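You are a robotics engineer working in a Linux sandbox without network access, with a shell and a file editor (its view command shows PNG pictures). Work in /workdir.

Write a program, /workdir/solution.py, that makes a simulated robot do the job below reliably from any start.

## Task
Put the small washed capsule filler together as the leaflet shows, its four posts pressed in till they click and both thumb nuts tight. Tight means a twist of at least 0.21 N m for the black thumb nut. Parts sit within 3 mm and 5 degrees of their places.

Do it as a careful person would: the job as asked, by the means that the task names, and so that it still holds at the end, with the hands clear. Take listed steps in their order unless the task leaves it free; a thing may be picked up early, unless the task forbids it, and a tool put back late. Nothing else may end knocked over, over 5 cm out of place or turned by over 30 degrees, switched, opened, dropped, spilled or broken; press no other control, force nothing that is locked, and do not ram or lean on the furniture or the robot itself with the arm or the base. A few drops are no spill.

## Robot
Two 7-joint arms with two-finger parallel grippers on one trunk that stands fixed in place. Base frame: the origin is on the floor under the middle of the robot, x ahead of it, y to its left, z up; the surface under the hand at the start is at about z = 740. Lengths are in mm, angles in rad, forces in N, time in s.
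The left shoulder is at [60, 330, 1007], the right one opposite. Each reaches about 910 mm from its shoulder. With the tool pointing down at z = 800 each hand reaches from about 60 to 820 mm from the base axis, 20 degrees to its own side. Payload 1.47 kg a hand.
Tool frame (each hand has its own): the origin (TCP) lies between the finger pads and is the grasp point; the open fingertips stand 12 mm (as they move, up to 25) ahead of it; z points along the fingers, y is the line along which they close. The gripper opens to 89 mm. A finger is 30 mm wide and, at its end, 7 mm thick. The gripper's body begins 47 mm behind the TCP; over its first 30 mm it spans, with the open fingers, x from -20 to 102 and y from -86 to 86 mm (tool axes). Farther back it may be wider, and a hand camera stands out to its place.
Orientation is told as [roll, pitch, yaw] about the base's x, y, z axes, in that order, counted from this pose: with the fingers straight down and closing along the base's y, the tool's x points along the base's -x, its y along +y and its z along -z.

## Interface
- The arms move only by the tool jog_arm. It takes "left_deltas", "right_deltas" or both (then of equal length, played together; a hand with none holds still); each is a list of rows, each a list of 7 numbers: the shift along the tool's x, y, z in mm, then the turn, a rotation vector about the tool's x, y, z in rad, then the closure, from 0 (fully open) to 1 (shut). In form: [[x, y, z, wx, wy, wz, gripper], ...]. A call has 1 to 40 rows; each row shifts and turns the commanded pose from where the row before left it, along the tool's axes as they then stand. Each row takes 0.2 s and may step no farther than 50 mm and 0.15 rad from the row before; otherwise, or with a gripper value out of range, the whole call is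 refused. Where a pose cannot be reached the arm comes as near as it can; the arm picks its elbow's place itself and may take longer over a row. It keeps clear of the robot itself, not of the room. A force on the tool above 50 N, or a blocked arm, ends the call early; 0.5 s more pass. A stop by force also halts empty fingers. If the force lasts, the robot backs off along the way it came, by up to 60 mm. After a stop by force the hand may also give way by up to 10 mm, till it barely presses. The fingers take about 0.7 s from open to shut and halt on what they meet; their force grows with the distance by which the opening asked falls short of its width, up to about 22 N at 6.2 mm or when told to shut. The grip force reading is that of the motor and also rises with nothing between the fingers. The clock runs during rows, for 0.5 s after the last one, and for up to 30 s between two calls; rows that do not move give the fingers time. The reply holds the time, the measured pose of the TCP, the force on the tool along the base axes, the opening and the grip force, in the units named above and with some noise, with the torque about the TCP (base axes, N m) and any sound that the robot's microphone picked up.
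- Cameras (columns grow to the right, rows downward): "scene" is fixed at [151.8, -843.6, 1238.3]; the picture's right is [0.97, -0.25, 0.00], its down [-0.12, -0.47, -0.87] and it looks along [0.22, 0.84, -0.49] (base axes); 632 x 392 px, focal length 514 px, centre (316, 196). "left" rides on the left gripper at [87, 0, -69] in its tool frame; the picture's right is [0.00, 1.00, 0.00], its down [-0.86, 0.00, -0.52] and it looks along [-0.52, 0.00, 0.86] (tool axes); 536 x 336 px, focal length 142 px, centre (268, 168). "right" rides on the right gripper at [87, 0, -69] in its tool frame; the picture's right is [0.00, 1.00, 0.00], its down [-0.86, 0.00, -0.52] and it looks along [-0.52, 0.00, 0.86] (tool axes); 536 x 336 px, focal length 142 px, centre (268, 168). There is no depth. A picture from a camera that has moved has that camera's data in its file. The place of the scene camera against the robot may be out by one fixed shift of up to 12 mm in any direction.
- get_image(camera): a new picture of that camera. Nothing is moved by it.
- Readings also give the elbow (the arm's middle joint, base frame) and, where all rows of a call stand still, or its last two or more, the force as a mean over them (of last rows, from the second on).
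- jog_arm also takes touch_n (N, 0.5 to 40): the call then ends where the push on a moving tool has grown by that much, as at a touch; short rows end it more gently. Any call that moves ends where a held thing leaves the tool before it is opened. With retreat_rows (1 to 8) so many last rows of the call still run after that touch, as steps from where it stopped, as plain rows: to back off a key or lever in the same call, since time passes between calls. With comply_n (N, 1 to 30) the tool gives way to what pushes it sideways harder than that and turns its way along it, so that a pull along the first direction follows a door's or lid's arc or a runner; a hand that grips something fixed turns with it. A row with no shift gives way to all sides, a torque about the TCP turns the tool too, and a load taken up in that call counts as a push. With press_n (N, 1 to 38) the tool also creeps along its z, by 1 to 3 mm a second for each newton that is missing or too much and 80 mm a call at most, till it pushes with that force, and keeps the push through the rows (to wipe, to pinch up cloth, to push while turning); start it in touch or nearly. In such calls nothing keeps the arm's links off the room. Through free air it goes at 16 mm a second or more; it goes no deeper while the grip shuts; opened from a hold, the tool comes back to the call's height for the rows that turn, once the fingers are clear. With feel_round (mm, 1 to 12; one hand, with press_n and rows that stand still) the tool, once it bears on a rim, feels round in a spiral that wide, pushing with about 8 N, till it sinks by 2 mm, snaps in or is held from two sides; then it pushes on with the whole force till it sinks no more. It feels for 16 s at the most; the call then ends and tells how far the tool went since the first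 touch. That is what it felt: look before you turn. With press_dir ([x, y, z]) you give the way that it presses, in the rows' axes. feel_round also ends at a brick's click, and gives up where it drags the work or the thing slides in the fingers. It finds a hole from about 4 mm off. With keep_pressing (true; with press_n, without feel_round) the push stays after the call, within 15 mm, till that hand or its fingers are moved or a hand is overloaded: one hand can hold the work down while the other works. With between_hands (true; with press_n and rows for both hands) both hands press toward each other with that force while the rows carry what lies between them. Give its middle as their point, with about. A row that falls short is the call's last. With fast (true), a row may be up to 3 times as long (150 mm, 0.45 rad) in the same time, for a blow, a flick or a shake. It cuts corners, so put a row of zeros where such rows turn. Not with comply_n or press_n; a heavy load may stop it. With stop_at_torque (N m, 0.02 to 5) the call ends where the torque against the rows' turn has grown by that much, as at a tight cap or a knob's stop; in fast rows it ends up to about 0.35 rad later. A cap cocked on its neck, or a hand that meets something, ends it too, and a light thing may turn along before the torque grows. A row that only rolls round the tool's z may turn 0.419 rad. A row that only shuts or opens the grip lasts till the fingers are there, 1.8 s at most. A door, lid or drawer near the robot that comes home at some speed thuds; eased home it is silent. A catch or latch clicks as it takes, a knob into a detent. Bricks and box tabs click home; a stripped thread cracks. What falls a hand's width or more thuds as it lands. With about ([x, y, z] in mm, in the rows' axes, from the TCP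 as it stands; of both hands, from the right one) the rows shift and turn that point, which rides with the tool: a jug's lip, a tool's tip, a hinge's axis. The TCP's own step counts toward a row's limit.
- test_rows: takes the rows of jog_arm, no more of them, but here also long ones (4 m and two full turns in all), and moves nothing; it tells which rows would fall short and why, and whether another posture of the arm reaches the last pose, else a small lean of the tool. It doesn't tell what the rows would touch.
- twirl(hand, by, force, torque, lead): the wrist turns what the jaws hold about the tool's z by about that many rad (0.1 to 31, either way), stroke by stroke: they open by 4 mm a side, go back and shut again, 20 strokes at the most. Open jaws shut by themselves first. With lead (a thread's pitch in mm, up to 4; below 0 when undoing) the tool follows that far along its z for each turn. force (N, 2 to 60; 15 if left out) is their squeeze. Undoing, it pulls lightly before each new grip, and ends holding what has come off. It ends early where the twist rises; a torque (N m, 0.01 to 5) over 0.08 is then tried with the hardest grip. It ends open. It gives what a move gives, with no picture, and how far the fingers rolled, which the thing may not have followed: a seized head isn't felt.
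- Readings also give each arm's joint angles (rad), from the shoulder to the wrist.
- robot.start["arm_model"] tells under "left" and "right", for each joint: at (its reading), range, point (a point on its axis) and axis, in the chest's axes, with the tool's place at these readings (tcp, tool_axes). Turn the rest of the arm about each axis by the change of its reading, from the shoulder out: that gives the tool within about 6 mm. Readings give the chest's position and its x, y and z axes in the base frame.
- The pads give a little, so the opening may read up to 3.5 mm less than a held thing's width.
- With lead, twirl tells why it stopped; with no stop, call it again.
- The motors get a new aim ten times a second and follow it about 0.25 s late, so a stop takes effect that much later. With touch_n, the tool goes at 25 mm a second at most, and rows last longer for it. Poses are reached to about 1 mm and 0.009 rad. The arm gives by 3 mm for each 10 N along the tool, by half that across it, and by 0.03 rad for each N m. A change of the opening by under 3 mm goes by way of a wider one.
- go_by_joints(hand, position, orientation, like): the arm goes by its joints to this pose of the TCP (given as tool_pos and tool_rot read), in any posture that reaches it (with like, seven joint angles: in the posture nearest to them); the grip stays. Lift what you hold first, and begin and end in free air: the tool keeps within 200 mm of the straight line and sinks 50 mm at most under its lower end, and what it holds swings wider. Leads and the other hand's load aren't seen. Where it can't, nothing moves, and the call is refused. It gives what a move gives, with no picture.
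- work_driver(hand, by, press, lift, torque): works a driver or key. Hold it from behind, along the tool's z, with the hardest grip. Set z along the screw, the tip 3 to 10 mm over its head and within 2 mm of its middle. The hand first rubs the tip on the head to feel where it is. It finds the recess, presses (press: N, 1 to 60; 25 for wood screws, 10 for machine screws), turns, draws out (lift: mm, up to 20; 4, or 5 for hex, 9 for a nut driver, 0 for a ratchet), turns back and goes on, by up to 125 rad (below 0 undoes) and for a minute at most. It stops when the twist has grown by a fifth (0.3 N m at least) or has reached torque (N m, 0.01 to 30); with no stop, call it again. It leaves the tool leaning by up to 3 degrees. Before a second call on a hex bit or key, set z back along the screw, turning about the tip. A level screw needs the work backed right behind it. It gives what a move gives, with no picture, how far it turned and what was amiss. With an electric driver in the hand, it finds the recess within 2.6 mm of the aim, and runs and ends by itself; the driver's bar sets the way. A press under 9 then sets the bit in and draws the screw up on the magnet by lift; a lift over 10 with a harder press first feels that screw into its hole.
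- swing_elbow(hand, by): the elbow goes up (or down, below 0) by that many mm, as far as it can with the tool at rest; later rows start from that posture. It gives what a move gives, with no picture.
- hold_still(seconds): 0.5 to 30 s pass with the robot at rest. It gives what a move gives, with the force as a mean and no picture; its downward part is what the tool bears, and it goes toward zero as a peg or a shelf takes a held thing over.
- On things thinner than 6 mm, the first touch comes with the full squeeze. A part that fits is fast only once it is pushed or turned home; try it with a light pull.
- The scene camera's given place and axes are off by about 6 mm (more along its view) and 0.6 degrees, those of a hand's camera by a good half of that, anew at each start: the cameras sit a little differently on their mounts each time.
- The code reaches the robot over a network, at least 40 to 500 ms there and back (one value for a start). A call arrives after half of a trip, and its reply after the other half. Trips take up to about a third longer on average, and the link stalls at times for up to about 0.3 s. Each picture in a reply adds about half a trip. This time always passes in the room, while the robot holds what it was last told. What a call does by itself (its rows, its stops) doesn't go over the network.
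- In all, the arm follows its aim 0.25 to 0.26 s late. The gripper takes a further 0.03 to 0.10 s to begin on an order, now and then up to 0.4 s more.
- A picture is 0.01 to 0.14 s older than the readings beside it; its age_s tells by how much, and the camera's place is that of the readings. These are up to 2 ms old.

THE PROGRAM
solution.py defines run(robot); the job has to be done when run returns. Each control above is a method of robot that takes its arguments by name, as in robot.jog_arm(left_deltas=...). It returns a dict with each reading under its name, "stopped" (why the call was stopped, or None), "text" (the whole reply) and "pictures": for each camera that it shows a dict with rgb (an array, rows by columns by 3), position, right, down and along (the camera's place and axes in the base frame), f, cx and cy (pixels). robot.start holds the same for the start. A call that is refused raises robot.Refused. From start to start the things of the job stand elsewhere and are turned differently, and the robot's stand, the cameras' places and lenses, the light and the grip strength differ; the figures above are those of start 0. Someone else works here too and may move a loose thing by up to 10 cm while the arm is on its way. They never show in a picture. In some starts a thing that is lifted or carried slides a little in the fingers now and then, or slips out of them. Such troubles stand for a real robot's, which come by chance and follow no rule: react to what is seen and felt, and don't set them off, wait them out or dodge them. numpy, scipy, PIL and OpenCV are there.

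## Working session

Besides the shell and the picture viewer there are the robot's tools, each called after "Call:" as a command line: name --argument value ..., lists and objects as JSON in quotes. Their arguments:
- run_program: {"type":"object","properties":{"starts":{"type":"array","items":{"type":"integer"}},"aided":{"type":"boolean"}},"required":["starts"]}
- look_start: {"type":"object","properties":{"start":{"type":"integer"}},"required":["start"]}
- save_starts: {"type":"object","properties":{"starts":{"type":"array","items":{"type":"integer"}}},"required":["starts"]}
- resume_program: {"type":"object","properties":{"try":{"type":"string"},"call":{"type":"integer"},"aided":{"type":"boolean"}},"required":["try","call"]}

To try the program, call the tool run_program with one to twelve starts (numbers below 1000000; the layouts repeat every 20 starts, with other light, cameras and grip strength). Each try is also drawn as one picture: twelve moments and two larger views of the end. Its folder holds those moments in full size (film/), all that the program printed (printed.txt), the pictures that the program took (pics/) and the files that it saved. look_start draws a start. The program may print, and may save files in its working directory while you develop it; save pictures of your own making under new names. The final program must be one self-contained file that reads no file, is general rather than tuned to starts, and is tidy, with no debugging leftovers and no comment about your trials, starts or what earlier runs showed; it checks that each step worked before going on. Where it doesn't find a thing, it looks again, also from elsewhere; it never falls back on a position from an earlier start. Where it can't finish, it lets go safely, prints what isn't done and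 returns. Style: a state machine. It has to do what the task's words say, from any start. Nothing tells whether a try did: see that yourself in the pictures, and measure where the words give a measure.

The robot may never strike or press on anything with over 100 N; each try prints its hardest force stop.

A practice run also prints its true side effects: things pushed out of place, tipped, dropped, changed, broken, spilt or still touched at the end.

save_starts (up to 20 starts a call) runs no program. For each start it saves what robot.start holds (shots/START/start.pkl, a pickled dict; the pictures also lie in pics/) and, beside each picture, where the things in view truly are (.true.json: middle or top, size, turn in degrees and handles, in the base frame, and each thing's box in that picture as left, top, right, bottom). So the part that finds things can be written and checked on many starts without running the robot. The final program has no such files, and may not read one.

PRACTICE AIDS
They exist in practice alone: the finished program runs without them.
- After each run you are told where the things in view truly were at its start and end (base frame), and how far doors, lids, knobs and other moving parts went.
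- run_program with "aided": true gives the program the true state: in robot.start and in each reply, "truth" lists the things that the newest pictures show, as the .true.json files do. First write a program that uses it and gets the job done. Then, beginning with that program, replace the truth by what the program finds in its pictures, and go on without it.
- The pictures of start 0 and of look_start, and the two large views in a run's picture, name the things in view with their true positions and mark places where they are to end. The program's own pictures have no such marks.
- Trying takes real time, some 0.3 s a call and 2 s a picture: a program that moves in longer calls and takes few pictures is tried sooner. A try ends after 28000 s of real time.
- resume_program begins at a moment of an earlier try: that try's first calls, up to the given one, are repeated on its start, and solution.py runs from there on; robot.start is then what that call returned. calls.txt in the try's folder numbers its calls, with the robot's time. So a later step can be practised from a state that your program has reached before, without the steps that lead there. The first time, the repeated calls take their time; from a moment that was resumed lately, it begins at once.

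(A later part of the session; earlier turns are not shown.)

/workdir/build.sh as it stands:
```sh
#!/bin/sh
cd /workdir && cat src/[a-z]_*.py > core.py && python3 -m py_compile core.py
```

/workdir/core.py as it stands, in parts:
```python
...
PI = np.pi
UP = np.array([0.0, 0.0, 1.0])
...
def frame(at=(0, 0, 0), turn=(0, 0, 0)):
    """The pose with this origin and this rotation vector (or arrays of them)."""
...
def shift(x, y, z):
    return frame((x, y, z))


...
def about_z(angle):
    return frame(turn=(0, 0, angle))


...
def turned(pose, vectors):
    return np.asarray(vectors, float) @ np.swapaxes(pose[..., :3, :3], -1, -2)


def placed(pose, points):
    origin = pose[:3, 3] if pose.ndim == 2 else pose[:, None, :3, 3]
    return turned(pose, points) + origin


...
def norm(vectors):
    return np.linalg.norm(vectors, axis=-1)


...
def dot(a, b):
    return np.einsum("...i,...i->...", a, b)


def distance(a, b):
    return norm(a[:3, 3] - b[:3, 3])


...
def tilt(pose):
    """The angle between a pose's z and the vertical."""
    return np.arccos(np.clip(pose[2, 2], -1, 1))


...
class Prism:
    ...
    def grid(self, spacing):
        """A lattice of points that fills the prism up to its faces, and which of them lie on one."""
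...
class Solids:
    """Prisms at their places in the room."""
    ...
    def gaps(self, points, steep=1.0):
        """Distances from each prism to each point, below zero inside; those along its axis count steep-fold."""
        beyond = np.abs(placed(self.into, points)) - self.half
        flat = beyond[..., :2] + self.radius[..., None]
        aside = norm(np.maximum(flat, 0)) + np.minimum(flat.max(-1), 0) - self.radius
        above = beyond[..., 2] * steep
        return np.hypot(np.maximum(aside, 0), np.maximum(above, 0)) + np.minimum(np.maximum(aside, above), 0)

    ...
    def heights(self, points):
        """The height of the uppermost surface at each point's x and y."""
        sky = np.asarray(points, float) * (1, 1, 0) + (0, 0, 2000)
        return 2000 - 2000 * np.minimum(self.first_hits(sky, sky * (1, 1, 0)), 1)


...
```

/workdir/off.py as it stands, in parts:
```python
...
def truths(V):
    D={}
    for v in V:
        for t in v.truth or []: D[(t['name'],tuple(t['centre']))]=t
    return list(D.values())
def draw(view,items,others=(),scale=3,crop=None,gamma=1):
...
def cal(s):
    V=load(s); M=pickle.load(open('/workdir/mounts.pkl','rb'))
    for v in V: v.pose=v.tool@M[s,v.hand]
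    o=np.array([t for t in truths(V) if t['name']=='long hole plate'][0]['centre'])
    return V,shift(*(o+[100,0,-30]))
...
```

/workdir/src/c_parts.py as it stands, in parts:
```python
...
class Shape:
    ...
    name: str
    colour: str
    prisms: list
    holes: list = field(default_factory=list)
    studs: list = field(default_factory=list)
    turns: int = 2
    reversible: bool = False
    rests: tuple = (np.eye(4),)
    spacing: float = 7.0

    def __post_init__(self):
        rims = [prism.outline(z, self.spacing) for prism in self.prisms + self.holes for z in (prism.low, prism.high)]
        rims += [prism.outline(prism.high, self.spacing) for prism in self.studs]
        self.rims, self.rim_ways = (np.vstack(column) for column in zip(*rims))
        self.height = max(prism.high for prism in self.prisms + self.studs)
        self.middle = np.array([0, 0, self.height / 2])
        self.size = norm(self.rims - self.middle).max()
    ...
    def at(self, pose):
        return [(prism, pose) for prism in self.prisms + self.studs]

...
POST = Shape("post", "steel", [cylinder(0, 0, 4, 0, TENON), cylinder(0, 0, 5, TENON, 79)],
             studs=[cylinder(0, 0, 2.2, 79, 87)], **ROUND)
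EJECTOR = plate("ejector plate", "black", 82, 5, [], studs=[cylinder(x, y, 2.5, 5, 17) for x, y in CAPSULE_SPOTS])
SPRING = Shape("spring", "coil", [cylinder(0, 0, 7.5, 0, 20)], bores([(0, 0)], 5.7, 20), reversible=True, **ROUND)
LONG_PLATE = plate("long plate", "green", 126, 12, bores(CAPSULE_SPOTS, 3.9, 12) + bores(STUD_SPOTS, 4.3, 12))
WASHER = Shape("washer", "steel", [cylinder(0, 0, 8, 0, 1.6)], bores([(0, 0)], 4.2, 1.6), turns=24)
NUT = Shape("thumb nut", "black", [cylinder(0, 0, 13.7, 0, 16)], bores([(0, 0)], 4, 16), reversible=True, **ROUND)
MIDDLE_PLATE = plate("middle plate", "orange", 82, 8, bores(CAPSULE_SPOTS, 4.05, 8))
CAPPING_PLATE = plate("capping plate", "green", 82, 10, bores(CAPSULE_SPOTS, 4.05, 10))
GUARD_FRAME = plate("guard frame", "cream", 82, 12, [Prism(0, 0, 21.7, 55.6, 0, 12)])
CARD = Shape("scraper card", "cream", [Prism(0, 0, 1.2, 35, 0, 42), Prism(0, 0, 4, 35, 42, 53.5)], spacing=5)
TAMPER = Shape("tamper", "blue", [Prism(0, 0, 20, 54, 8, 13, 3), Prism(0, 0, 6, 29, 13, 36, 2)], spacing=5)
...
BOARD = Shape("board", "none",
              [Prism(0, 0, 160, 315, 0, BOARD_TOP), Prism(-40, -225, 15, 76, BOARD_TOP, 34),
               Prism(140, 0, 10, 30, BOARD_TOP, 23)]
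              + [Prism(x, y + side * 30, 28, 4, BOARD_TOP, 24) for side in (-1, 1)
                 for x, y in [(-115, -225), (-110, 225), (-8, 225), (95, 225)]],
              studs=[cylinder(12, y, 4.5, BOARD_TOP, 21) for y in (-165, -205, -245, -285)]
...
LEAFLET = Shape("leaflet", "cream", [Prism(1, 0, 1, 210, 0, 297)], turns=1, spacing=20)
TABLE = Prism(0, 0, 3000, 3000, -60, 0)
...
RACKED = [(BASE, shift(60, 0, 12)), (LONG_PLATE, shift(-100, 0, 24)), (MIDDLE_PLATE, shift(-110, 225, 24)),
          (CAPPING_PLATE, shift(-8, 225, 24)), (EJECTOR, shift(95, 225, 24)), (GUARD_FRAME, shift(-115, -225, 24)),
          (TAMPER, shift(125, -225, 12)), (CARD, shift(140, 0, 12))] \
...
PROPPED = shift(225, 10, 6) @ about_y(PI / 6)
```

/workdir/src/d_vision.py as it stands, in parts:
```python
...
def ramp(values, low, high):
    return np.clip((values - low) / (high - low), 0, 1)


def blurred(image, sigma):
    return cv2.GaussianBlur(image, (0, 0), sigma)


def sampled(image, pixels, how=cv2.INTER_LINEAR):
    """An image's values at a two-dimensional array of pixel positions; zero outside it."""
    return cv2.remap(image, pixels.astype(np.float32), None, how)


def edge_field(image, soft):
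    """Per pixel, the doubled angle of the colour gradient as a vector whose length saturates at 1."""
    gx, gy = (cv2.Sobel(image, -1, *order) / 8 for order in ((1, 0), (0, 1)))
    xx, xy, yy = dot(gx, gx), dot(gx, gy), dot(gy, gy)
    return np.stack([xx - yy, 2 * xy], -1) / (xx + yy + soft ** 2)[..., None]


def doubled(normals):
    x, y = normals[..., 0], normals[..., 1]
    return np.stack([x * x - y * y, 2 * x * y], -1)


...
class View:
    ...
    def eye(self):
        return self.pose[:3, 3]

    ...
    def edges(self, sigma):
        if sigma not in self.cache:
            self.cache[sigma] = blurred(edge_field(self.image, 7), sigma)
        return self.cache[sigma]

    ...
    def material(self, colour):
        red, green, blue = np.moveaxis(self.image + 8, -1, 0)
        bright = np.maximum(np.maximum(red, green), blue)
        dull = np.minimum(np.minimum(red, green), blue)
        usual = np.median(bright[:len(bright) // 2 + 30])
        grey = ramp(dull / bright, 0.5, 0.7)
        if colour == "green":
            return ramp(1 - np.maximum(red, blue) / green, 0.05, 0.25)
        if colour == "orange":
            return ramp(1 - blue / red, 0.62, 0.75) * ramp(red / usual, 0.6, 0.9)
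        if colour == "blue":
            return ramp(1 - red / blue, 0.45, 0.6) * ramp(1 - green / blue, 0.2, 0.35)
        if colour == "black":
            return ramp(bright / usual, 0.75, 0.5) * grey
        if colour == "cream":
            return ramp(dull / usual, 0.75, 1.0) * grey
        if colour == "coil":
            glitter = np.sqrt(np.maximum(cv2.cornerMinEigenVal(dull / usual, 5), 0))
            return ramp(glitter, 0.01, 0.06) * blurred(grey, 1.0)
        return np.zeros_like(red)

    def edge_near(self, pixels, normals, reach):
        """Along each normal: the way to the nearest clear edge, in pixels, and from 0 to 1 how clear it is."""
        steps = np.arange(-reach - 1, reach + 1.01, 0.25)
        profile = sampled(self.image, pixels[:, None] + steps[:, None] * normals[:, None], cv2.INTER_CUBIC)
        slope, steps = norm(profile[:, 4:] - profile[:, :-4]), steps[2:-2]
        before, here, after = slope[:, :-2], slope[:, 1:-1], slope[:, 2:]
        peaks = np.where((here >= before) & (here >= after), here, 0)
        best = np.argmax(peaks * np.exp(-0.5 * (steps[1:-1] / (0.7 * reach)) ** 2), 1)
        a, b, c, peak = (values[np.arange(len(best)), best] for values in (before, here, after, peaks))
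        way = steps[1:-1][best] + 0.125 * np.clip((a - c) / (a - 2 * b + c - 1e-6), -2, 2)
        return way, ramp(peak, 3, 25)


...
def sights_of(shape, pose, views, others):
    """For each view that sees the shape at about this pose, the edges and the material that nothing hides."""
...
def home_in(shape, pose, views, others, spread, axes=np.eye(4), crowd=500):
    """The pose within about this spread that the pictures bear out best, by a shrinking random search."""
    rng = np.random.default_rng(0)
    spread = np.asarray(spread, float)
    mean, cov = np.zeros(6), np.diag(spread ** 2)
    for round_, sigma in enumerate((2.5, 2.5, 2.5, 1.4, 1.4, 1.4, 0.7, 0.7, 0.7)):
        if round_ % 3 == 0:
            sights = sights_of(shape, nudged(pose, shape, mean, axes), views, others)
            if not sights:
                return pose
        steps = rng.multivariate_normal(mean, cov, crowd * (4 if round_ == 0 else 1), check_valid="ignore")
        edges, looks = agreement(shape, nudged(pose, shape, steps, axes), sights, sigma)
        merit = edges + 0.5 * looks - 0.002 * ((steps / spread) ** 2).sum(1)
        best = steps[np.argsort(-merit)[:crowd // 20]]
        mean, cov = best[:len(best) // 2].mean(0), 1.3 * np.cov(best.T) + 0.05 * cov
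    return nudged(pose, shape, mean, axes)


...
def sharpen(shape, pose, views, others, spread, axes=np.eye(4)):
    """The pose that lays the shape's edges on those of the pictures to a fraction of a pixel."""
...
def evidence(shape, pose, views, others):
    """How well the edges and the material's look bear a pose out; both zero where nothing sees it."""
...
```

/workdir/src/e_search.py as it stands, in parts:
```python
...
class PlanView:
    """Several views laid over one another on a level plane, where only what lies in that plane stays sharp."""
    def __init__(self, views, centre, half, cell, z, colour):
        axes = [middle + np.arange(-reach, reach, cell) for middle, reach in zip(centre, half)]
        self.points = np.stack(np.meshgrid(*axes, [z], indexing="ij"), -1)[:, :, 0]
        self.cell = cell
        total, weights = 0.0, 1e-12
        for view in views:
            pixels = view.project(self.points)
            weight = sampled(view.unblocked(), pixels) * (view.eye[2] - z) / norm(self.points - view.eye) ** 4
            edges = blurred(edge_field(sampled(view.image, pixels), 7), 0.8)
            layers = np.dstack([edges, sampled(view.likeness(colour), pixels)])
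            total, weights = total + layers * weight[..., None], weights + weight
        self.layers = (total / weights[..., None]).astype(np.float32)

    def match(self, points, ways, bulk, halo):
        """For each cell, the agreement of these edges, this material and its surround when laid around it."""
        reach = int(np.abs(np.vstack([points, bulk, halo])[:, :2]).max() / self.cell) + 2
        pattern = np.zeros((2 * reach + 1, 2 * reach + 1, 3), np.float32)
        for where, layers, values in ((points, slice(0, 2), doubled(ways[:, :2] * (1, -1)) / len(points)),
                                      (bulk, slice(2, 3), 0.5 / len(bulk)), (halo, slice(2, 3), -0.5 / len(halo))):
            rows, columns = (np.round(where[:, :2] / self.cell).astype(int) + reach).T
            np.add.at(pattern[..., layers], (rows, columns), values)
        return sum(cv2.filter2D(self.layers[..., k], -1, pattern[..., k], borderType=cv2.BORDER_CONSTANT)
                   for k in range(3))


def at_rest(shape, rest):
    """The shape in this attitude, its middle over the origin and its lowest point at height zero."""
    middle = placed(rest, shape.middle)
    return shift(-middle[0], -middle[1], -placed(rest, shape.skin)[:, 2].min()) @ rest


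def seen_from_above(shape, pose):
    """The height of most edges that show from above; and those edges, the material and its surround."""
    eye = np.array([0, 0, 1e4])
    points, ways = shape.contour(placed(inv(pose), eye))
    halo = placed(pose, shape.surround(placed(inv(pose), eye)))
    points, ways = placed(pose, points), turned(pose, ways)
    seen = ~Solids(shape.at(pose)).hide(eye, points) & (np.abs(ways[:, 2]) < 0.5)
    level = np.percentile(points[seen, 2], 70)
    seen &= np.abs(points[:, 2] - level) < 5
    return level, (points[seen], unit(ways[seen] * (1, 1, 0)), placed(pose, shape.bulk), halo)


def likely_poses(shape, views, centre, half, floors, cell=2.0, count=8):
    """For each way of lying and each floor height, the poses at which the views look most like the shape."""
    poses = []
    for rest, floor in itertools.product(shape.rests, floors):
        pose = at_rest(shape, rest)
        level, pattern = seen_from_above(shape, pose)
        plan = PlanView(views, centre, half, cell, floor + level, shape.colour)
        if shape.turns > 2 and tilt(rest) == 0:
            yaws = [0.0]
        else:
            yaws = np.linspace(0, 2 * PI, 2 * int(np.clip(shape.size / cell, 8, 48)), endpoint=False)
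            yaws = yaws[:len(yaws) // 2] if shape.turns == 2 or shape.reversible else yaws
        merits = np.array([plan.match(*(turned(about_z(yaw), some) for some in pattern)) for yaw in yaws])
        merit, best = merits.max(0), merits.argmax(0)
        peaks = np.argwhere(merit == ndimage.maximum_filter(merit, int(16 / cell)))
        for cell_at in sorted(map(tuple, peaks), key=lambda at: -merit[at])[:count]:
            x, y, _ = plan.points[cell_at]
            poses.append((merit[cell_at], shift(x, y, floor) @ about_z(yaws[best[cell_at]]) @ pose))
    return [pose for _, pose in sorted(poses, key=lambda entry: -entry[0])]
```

View /workdir/v/a.png

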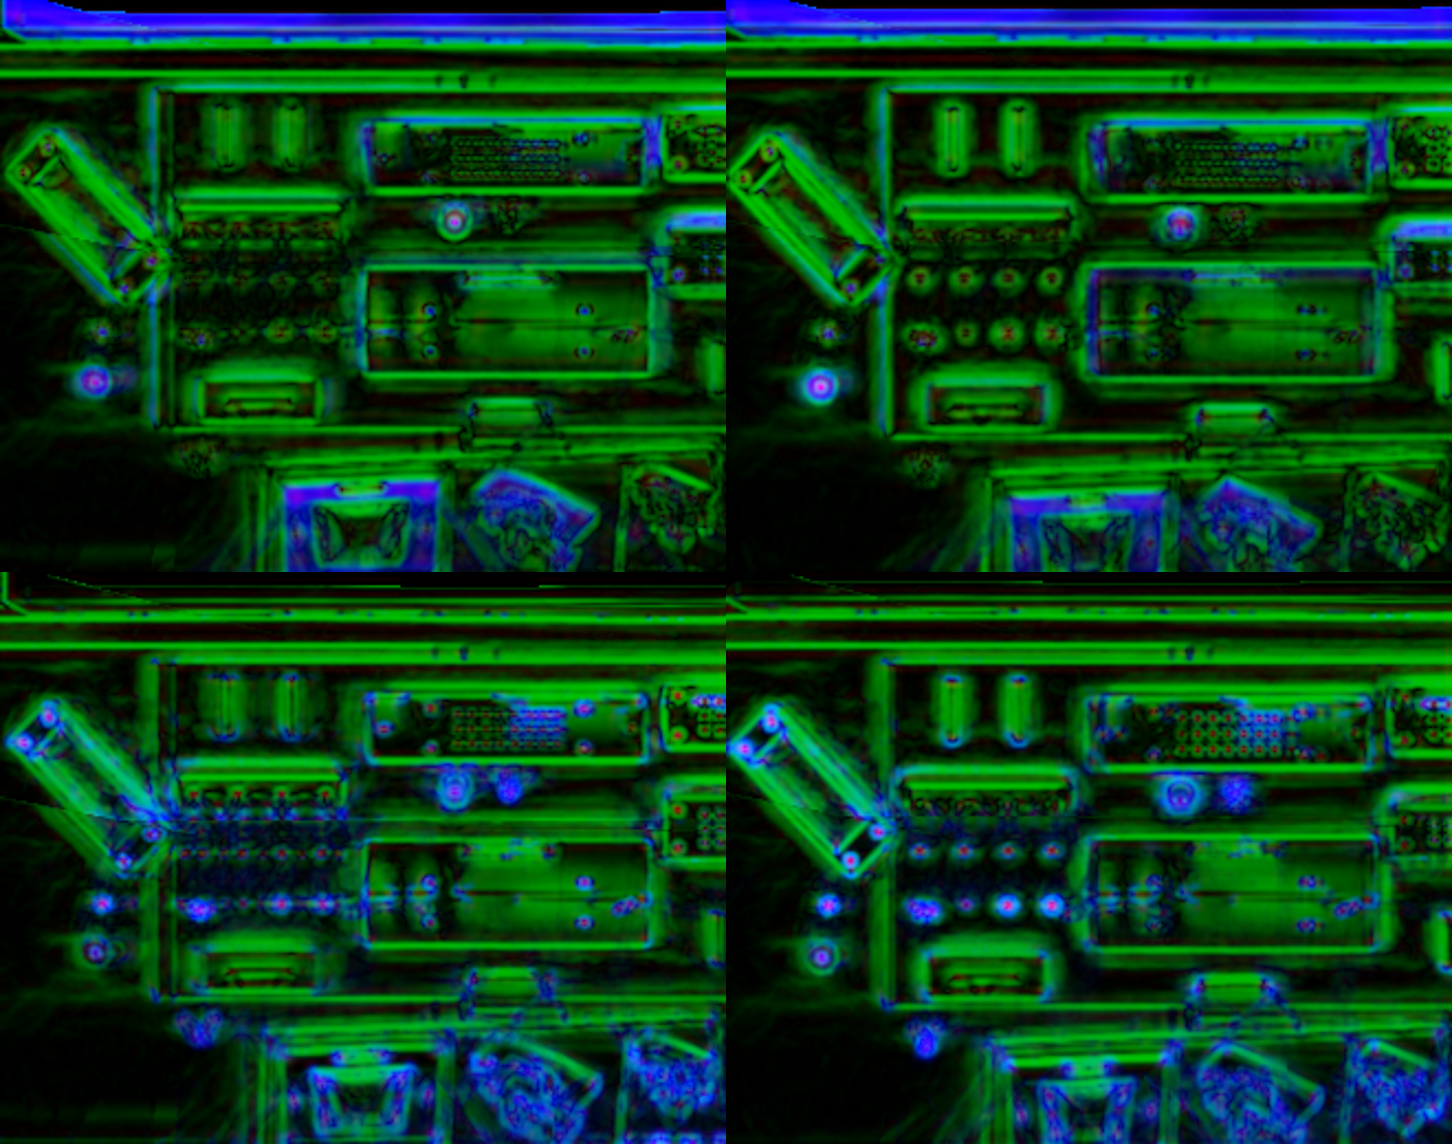

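```bash
cd /workdir && python3 - <<'EOF'
p='/workdir/src/d_vision.py'; s=open(p).read()
old=s[s.index("def edge_field"):s.index("def doubled")]
new='''def edge_field(image, sigma):
    """Per pixel, the doubled angle of the colour gradient as a vector: long on thin clear edges, short on shading."""
    gx, gy = (cv2.Sobel(image, -1, *order) / 8 for order in ((1, 0), (0, 1)))
    xx, xy, yy = dot(gx, gx), dot(gx, gy), dot(gy, gy)
    vectors = np.stack([xx - yy, 2 * xy], -1) / (xx + yy + 10 ** 2)[..., None]
    return 1.4 * (blurred(vectors, sigma) - blurred(vectors, 2 * sigma + 3))


'''
s=s.replace(old,new).replace("blurred(edge_field(self.image, 7), sigma)","edge_field(self.image, sigma)")
open(p,'w').write(s)
p='/workdir/src/e_search.py'; s=open(p).read()
s=s.replace('''            edges = blurred(edge_field(sampled(view.image, pixels), 7), 0.8)
''','''            edges = edge_field(sampled(view.image, pixels), 0.7)
''')
old=s[s.index("def likely_poses"):]
new='''def likely_poses(shape, rest, views, centre, half, floors, cell=2.0):
    """The poses in this attitude, on floors of these heights, at which the views look like the shape; best first."""
    pose = at_rest(shape, rest)
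    level, pattern = seen_from_above(shape, pose)
    yaws = np.linspace(0, 2 * PI, 2 * int(np.clip(shape.size / cell, 8, 48)), endpoint=False)
    if shape.turns > 2 and tilt(rest) == 0:
        yaws = yaws[:1]
    elif shape.turns == 2 or shape.reversible:
        yaws = yaws[:len(yaws) // 2]
    found = []
    for floor in floors:
        plan = PlanView(views, centre, half, cell, floor + level, shape.colour)
        merits = np.array([plan.match(*(turned(about_z(yaw), some) for some in pattern)) for yaw in yaws])
        merit, best = merits.max(0), merits.argmax(0)
        peaks = (merit == ndimage.maximum_filter(merit, int(14 / cell))) & (merit > 0.15)
        found += zip(merit[peaks], plan.points[peaks] - level * UP, yaws[best[peaks]])
    return (frame(at, yaw * UP) @ pose for _, at, yaw in sorted(found, key=lambda entry: -entry[0]))


'''
s=s.replace(old,new).replace("seen &= np.abs(points[:, 2] - level) < 5","seen &= np.abs(points[:, 2] - level) < max(5, 0.7 * level * (tilt(pose) > 1))")
open(p,'w').write(s)
EOF
cat > src/f_bench.py <<'EOF'
# ---------------------------------------------------------------- what is known of the bench

@dataclass(eq=False)
class Thing:
    """A thing at its pose; merit tells how well the pictures bore that pose out."""
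    shape: Shape
    pose: np.ndarray
    merit: float = 0.0

    @property
    def middle(self):
        return placed(self.pose, self.shape.middle)

    @property
    def prisms(self):
        return self.shape.at(self.pose)


# How far a pose may be off, in x, y, z and in the turns about them.
RACK_PLAY = np.array([1.5, 1.5, 0.7, 0.004, 0.004, 0.02])
LEVEL = np.array([3, 3, 0.7, 0.004, 0.004, 0.2])
LEANING = np.array([4, 4, 4, 0.2, 0.2, 0.08])
TOPPLED = np.array([4, 4, 4, 0.5, 0.5, 0.3])


def examine(shape, pose, views, others, spread, axes=np.eye(4)):
    """The thing as the views show it, near this pose."""
    views = sorted(views, key=lambda view: norm(view.eye - pose[:3, 3]))[:5]
    pose = home_in(shape, pose, views, others, spread, axes)
    if shape is not SPRING or tilt(pose) < 0.3:
        pose = sharpen(shape, pose, views, others, np.minimum(spread, (2, 2, 2, 0.1, 0.1, 0.1)), axes)
    edges, looks = evidence(shape, pose, views, others)
    return Thing(shape, pose, edges + 0.5 * looks)


class Bench:
    """The table with the drying board, the leaflet and all parts whose places are known."""

    def __init__(self, board_pose):
        self.board = Thing(BOARD, board_pose)
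        self.leaflet = Thing(LEAFLET, board_pose @ PROPPED)
        self.parts = []

    def prisms(self, *without):
        things = [thing for thing in [self.board, self.leaflet] + self.parts if thing not in without]
        return [item for thing in things for item in thing.prisms] + [(TABLE, self.board.pose)]

    def of_shape(self, shape):
        return [part for part in self.parts if part.shape is shape]

    def take_stock(self, views):
        """Fits the board and the leaflet, and notes which parts are in their racks."""
        self.parts = [Thing(shape, self.board.pose @ pose) for shape, pose in RACKED]
        self.board.pose = sharpen(BOARD, self.board.pose, views, self.prisms(self.board), RACK_PLAY)
        others = self.prisms(self.leaflet)
        pose = home_in(LEAFLET, self.leaflet.pose, views, others, (30, 35, 0.5, 0.003, 0.003, 0.14), crowd=1200)
        self.leaflet.pose = sharpen(LEAFLET, pose, views, others, np.array((5, 5, 0.5, 0.003, 0.01, 0.03)))
        for part, (shape, pose) in zip(list(self.parts), RACKED):
            seen = examine(shape, self.board.pose @ pose, views, self.prisms(part), RACK_PLAY)
            part.pose, part.merit = seen.pose, seen.merit
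            if seen.merit < shape.faint or distance(seen.pose, self.board.pose @ pose) > 3:
                self.parts.remove(part)

    def could_lie(self, shape, pose):
        """Whether something bears the shape at this pose, and nothing else is in its place or on top of it."""
        thing = Thing(shape, pose)
        near = Solids(self.prisms()).near(thing.middle, shape.size + 5)
        outside = placed(pose, shape.skin)
        borne = near.gaps(outside).min(initial=np.inf) < 4
        buried = near.heights([thing.middle])[0] > outside[:, 2].max() + 4
        sunk = np.mean(near.gaps(placed(pose, shape.bulk)).min(0, initial=0) < -1) > (0.06 if shape.size < 30 else 0.2)
        taken = any(norm(part.middle - thing.middle) < 0.6 * min(shape.size, part.shape.size) + 3
                    for part in self.parts)
        return borne and not (buried or sunk or taken)

    def search(self, shape, views, centre, half, floors, count):
        """Up to so many things that look like the shape and are not known yet, the likeliest first."""
        found, others = [], self.prisms()
        for rest in shape.rests:
            poses = (pose for pose in likely_poses(shape, rest, views, centre, half, floors)
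                     if self.could_lie(shape, pose))
            for pose in itertools.islice(poses, 2 * count + 2):
                found.append(examine(shape, pose, views, others, LEVEL if shape.size < 30 else LEANING))
        distinct = []
        for thing in sorted(found, key=lambda thing: -thing.merit):
            if self.could_lie(shape, thing.pose) and all(norm(thing.middle - d.middle) > shape.size for d in distinct):
                distinct.append(thing)
        return distinct[:count]


EOF
sed -i 's/    spacing: float = 7.0/    spacing: float = 7.0\n    faint: float = 0.35/' src/c_parts.py
./build.sh; cat > t4.py <<'EOF'
from off import *
import sys
from multiprocessing import Pool
NAME={SPRING:'coil spring',NUT:'black thumb nut',TAMPER:'small blue tamper',GUARD_FRAME:'small guard frame',EJECTOR:'ejector plate',POST:'guide post',WASHER:'steel washer',CARD:'white scraper card',MIDDLE_PLATE:'small middle plate',CAPPING_PLATE:'small capping plate',LONG_PLATE:'long hole plate'}
def one(s):
    V,B=cal(s); TT=truths(V); t0=time.time(); V=[v for v in V if v.tag=='survey']
    b=Bench(B); b.take_stock(V); out=[f'{s} '+' '.join(f'{p.shape.name[:3]}{p.merit:.2f}' for p in b.parts)+f' t{time.time()-t0:.0f}']
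    for sh,n in ((TAMPER,1),(GUARD_FRAME,1),(EJECTOR,1),(CARD,1),(NUT,2),(SPRING,4)):
        if b.of_shape(sh): continue
        t0=time.time(); F=b.search(sh,V,B[:2,3]+[20,-30],(240,470),[740,752],n+1); o=[]
        for r in F:
            d=min([norm(r.middle-t['centre']) for t in TT if t['name']==NAME[sh]]+[99])
            o.append(f"{r.merit:.2f}/{np.degrees(tilt(r.pose)):.0f}/"+(f"e{d:.1f}" if d<12 else str((r.middle-B[:3,3]+[385,10,740]).astype(int))))
        out.append('    '+sh.name[:6]+' '+' '.join(o)+f' t{time.time()-t0:.0f}'); b.parts+=F[:n]
    return '\n'.join(out)
cv2.setNumThreads(1)
with Pool(2) as p: print('\n'.join(p.map(one,(0,4,9,12,15,19))))
EOF
OMP_NUM_THREADS=1 OPENBLAS_NUM_THREADS=1 python3 t4.py
```

```text
0 bas1.00 lon1.18 mid1.20 cap1.12 tam0.80 pos0.60 pos0.61 pos0.61 pos0.64 was0.75 was0.63 t13
    guard  0.92/4/e1.1 0.52/8/[354  58 756] t7
    ejecto 0.81/0/e0.9 t9
    scrape 0.25/5/e7.3 0.25/27/[380 111 760] t6
    thumb  1.10/0/[ 496 -364  747] 0.95/0/[346 -37 759] 0.60/90/[279 144 765] t8
    spring 0.93/0/e0.5 0.74/0/e0.3 0.64/0/e1.5 0.53/0/e1.0 0.47/90/[298 319 759] t9
4 bas0.94 lon1.14 mid1.16 cap1.08 eje0.68 gua0.97 tam0.82 pos0.47 pos0.48 pos0.48 pos0.54 was0.74 was0.80 t15
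    scrape  t7
    thumb  1.07/0/[ 355 -346  748] 0.89/0/e0.3 0.61/90/[ 275 -124  763] t8
    spring 0.70/90/e2.6 0.70/0/e0.4 0.63/0/e1.0 0.60/0/e0.9 0.47/90/[218 -40 746] t10
9 bas0.90 lon1.12 mid1.18 cap1.08 eje0.67 gua0.99 scr0.38 pos0.53 pos0.58 pos0.53 pos0.53 was0.76 was0.63 t12
    tamper 0.55/12/[ 536 -335  752] 0.37/5/[205 -60 768] t5
    thumb  0.98/0/[ 435 -262  760] 0.82/0/[ 198 -117  748] 0.53/90/[269 144 764] t7
    spring 0.76/0/e0.8 0.72/0/e1.0 0.42/90/[218 -39 747] 0.33/0/[ 397 -194  762] 0.28/90/[ 315 -256  759] t14
12 bas0.97 lon1.20 mid1.20 cap1.15 eje0.79 gua1.01 scr0.39 pos0.57 pos0.57 pos0.60 pos0.59 was0.72 was0.67 t14
    tamper 0.45/3/[205 -84 767] 0.43/2/[ 230 -216  759] t5
    thumb  1.14/0/[ 526 -233  760] 1.05/0/[ 353 -103  760] 0.63/90/[ 270 -124  764] t7
    spring 0.71/0/e0.4 0.67/0/e1.0 0.57/0/e1.4 0.52/0/e6.5 0.42/90/[645 221 749] t10
15 bas0.98 lon1.21 mid1.19 cap1.09 eje0.73 gua1.02 scr0.39 pos0.59 pos0.60 pos0.60 pos0.57 was0.72 was0.63 t13
    tamper 0.46/4/[ 205 -151  764] 0.43/4/[205 -83 765] t6
    thumb  1.08/0/[ 375 -351  748] 0.99/0/e0.5 0.70/90/[ 278 -124  763] t6
    spring 0.79/0/e0.6 0.78/90/e4.4 0.64/90/e0.7 0.59/0/e0.6 0.48/90/[217 -39 747] t10
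19 bas0.94 lon1.16 mid1.19 cap1.08 eje0.68 gua1.00 tam0.87 pos0.49 pos0.54 pos0.48 pos0.52 was0.74 was0.66 t11
    scrape  t4
    thumb  1.04/0/[ 397 -345  748] 0.72/0/e4.5 0.62/90/[ 274 -124  763] t7
    spring 0.79/0/e1.1 0.66/0/e0.9 0.64/0/e1.2 0.54/0/e0.9 0.47/90/[217 -39 747] t8
```

```bash
cd /workdir && python3 - <<'EOF'
p='/workdir/src/d_vision.py'; s=open(p).read()
old=s[s.index('        if colour == "coil":'):s.index("    def edge_near")]
new='''        if colour == "none":
            return np.zeros_like(red)
        ground = cv2.medianBlur(np.clip(self.image, 0, 255).astype(np.uint8), 45)
        stands_out = ramp(norm(self.image - ground) / usual, 0.05, 0.25) * grey
        if colour == "steel":
            return 0.5 * stands_out
        glitter = np.sqrt(np.maximum(cv2.cornerMinEigenVal(dull / usual, 5), 0))
        return (stands_out + 2 * ramp(glitter, 0.008, 0.05) * blurred(grey, 1.0)) / 3

'''
s=s.replace(old,new).replace("merit = edges + 0.5 * looks - 0.002","merit = edges + looks - 0.003")
open(p,'w').write(s)
p='/workdir/src/e_search.py'; s=open(p).read()
s=s.replace("0.5 / len(bulk)","1 / len(bulk)").replace("-0.5 / len(halo)","-1 / len(halo)")
s=s.replace("level = np.percentile(points[seen, 2], 70)","level = np.median(points[seen, 2])")
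open(p,'w').write(s)
p='/workdir/src/f_bench.py'; s=open(p).read()
s=s.replace("edges + 0.5 * looks","edges + looks")
open(p,'w').write(s)
EOF
./build.sh; OMP_NUM_THREADS=1 OPENBLAS_NUM_THREADS=1 python3 t4.py; cat > t5.py <<'EOF'
from off import *
ims=[]
for s in (0,4,19,9):
    V,B=cal(s); p=B@shift(140,0,12); W=sorted([v for v in V if sights_of(CARD,p,[v],[])],key=lambda v:norm(v.eye-p[:3,3]))
    for v in W[:3]: ims.append(draw(v,[(CARD,p)],[(BOARD,B)],scale=4,crop=(50,30)))
grid(ims,cols=3,scale=1)
EOF
python3 t5.py
```

```text
0 bas1.43 lon1.61 mid1.52 cap1.57 tam1.10 pos0.80 pos0.78 pos0.79 pos0.85 was1.02 was0.87 t12
    guard  1.15/4/e1.1 0.86/8/[355  58 756] t6
    ejecto 1.26/0/e0.9 t11
    scrape 0.46/12/[434 -93 786] 0.42/26/[ 527 -246  767] t6
    thumb  1.51/0/[ 496 -364  747] 1.18/0/[346 -37 759] 0.78/90/[173 276 753] t7
    spring 1.23/0/e0.5 0.97/0/e0.3 0.76/0/e0.4 0.66/90/[218 -39 747] 0.52/0/[ 398 -193  761] t9
4 bas1.38 lon1.59 mid1.45 cap1.54 eje1.04 gua1.25 tam1.17 pos0.63 pos0.70 pos0.64 pos0.70 was1.00 was1.10 t11
    scrape 0.81/27/[ 298 -176  767] t5
    thumb  1.40/0/[ 355 -346  748] 1.22/0/e0.3 0.77/90/[265 144 766] t8
    spring 0.93/90/e2.1 0.90/0/e0.4 0.67/90/[218 -39 746] 0.64/0/e1.2 0.62/0/[217 102 759] t10
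9 bas1.33 lon1.55 mid1.53 cap1.53 eje1.05 gua1.30 pos0.66 pos0.73 pos0.72 pos0.66 was1.05 was0.88 t12
    tamper 0.92/12/[ 535 -335  753] 0.36/7/[205 -78 765] t6
    scrape 0.95/27/[ 298 -243  768] t10
    thumb  1.34/0/[ 435 -263  760] 1.20/0/[ 198 -117  748] 0.75/90/[ 169 -346  753] t11
    spring 1.01/0/e0.7 0.92/90/e2.1 0.70/90/e1.3 0.51/0/[ 397 -194  761] 0.50/90/[218 -39 747] t10
12 bas1.41 lon1.64 mid1.54 cap1.61 eje1.17 gua1.28 pos0.78 pos0.83 pos0.80 pos0.75 was1.01 was0.89 t13
    tamper 0.45/3/[205 -84 767] 0.43/2/[ 230 -217  760] t7
    scrape 0.91/29/[ 297 -243  769] t5
    thumb  1.58/0/[ 526 -233  760] 1.34/0/[ 353 -103  760] 0.67/90/[637 -54 766] t7
    spring 0.95/0/e0.4 0.85/0/e1.1 0.75/0/e6.9 0.61/0/e1.6 0.48/0/[ 399 -194  761] t10
15 bas1.43 lon1.65 mid1.53 cap1.54 eje1.10 gua1.30 pos0.78 pos0.79 pos0.83 pos0.80 was0.99 was0.86 t11
    tamper 0.46/4/[ 205 -151  764] 0.43/4/[205 -83 765] t8
    scrape  t5
    thumb  1.47/0/[ 375 -351  748] 1.35/0/e0.6 0.61/0/[166 298 748] t7
    spring 1.08/0/e0.5 0.89/90/e0.7 0.87/0/e0.6 0.67/90/[217 -39 747] 0.67/0/[ 369 -243  760] t9
19 bas1.38 lon1.60 mid1.53 cap1.54 eje1.04 gua1.30 tam1.28 pos0.66 pos0.71 pos0.69 pos0.63 was0.99 was0.90 t11
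    scrape 1.05/23/[ 245 -172  764] 0.82/29/[ 296 -246  774] t7
    thumb  1.43/0/[ 397 -345  747] 1.10/0/e4.5 0.58/90/[639 -78 765] t11
    spring 1.01/0/e1.3 0.98/0/e0.9 0.80/0/e1.3 0.76/0/e1.1 0.67/90/[217 -39 746] t14
```

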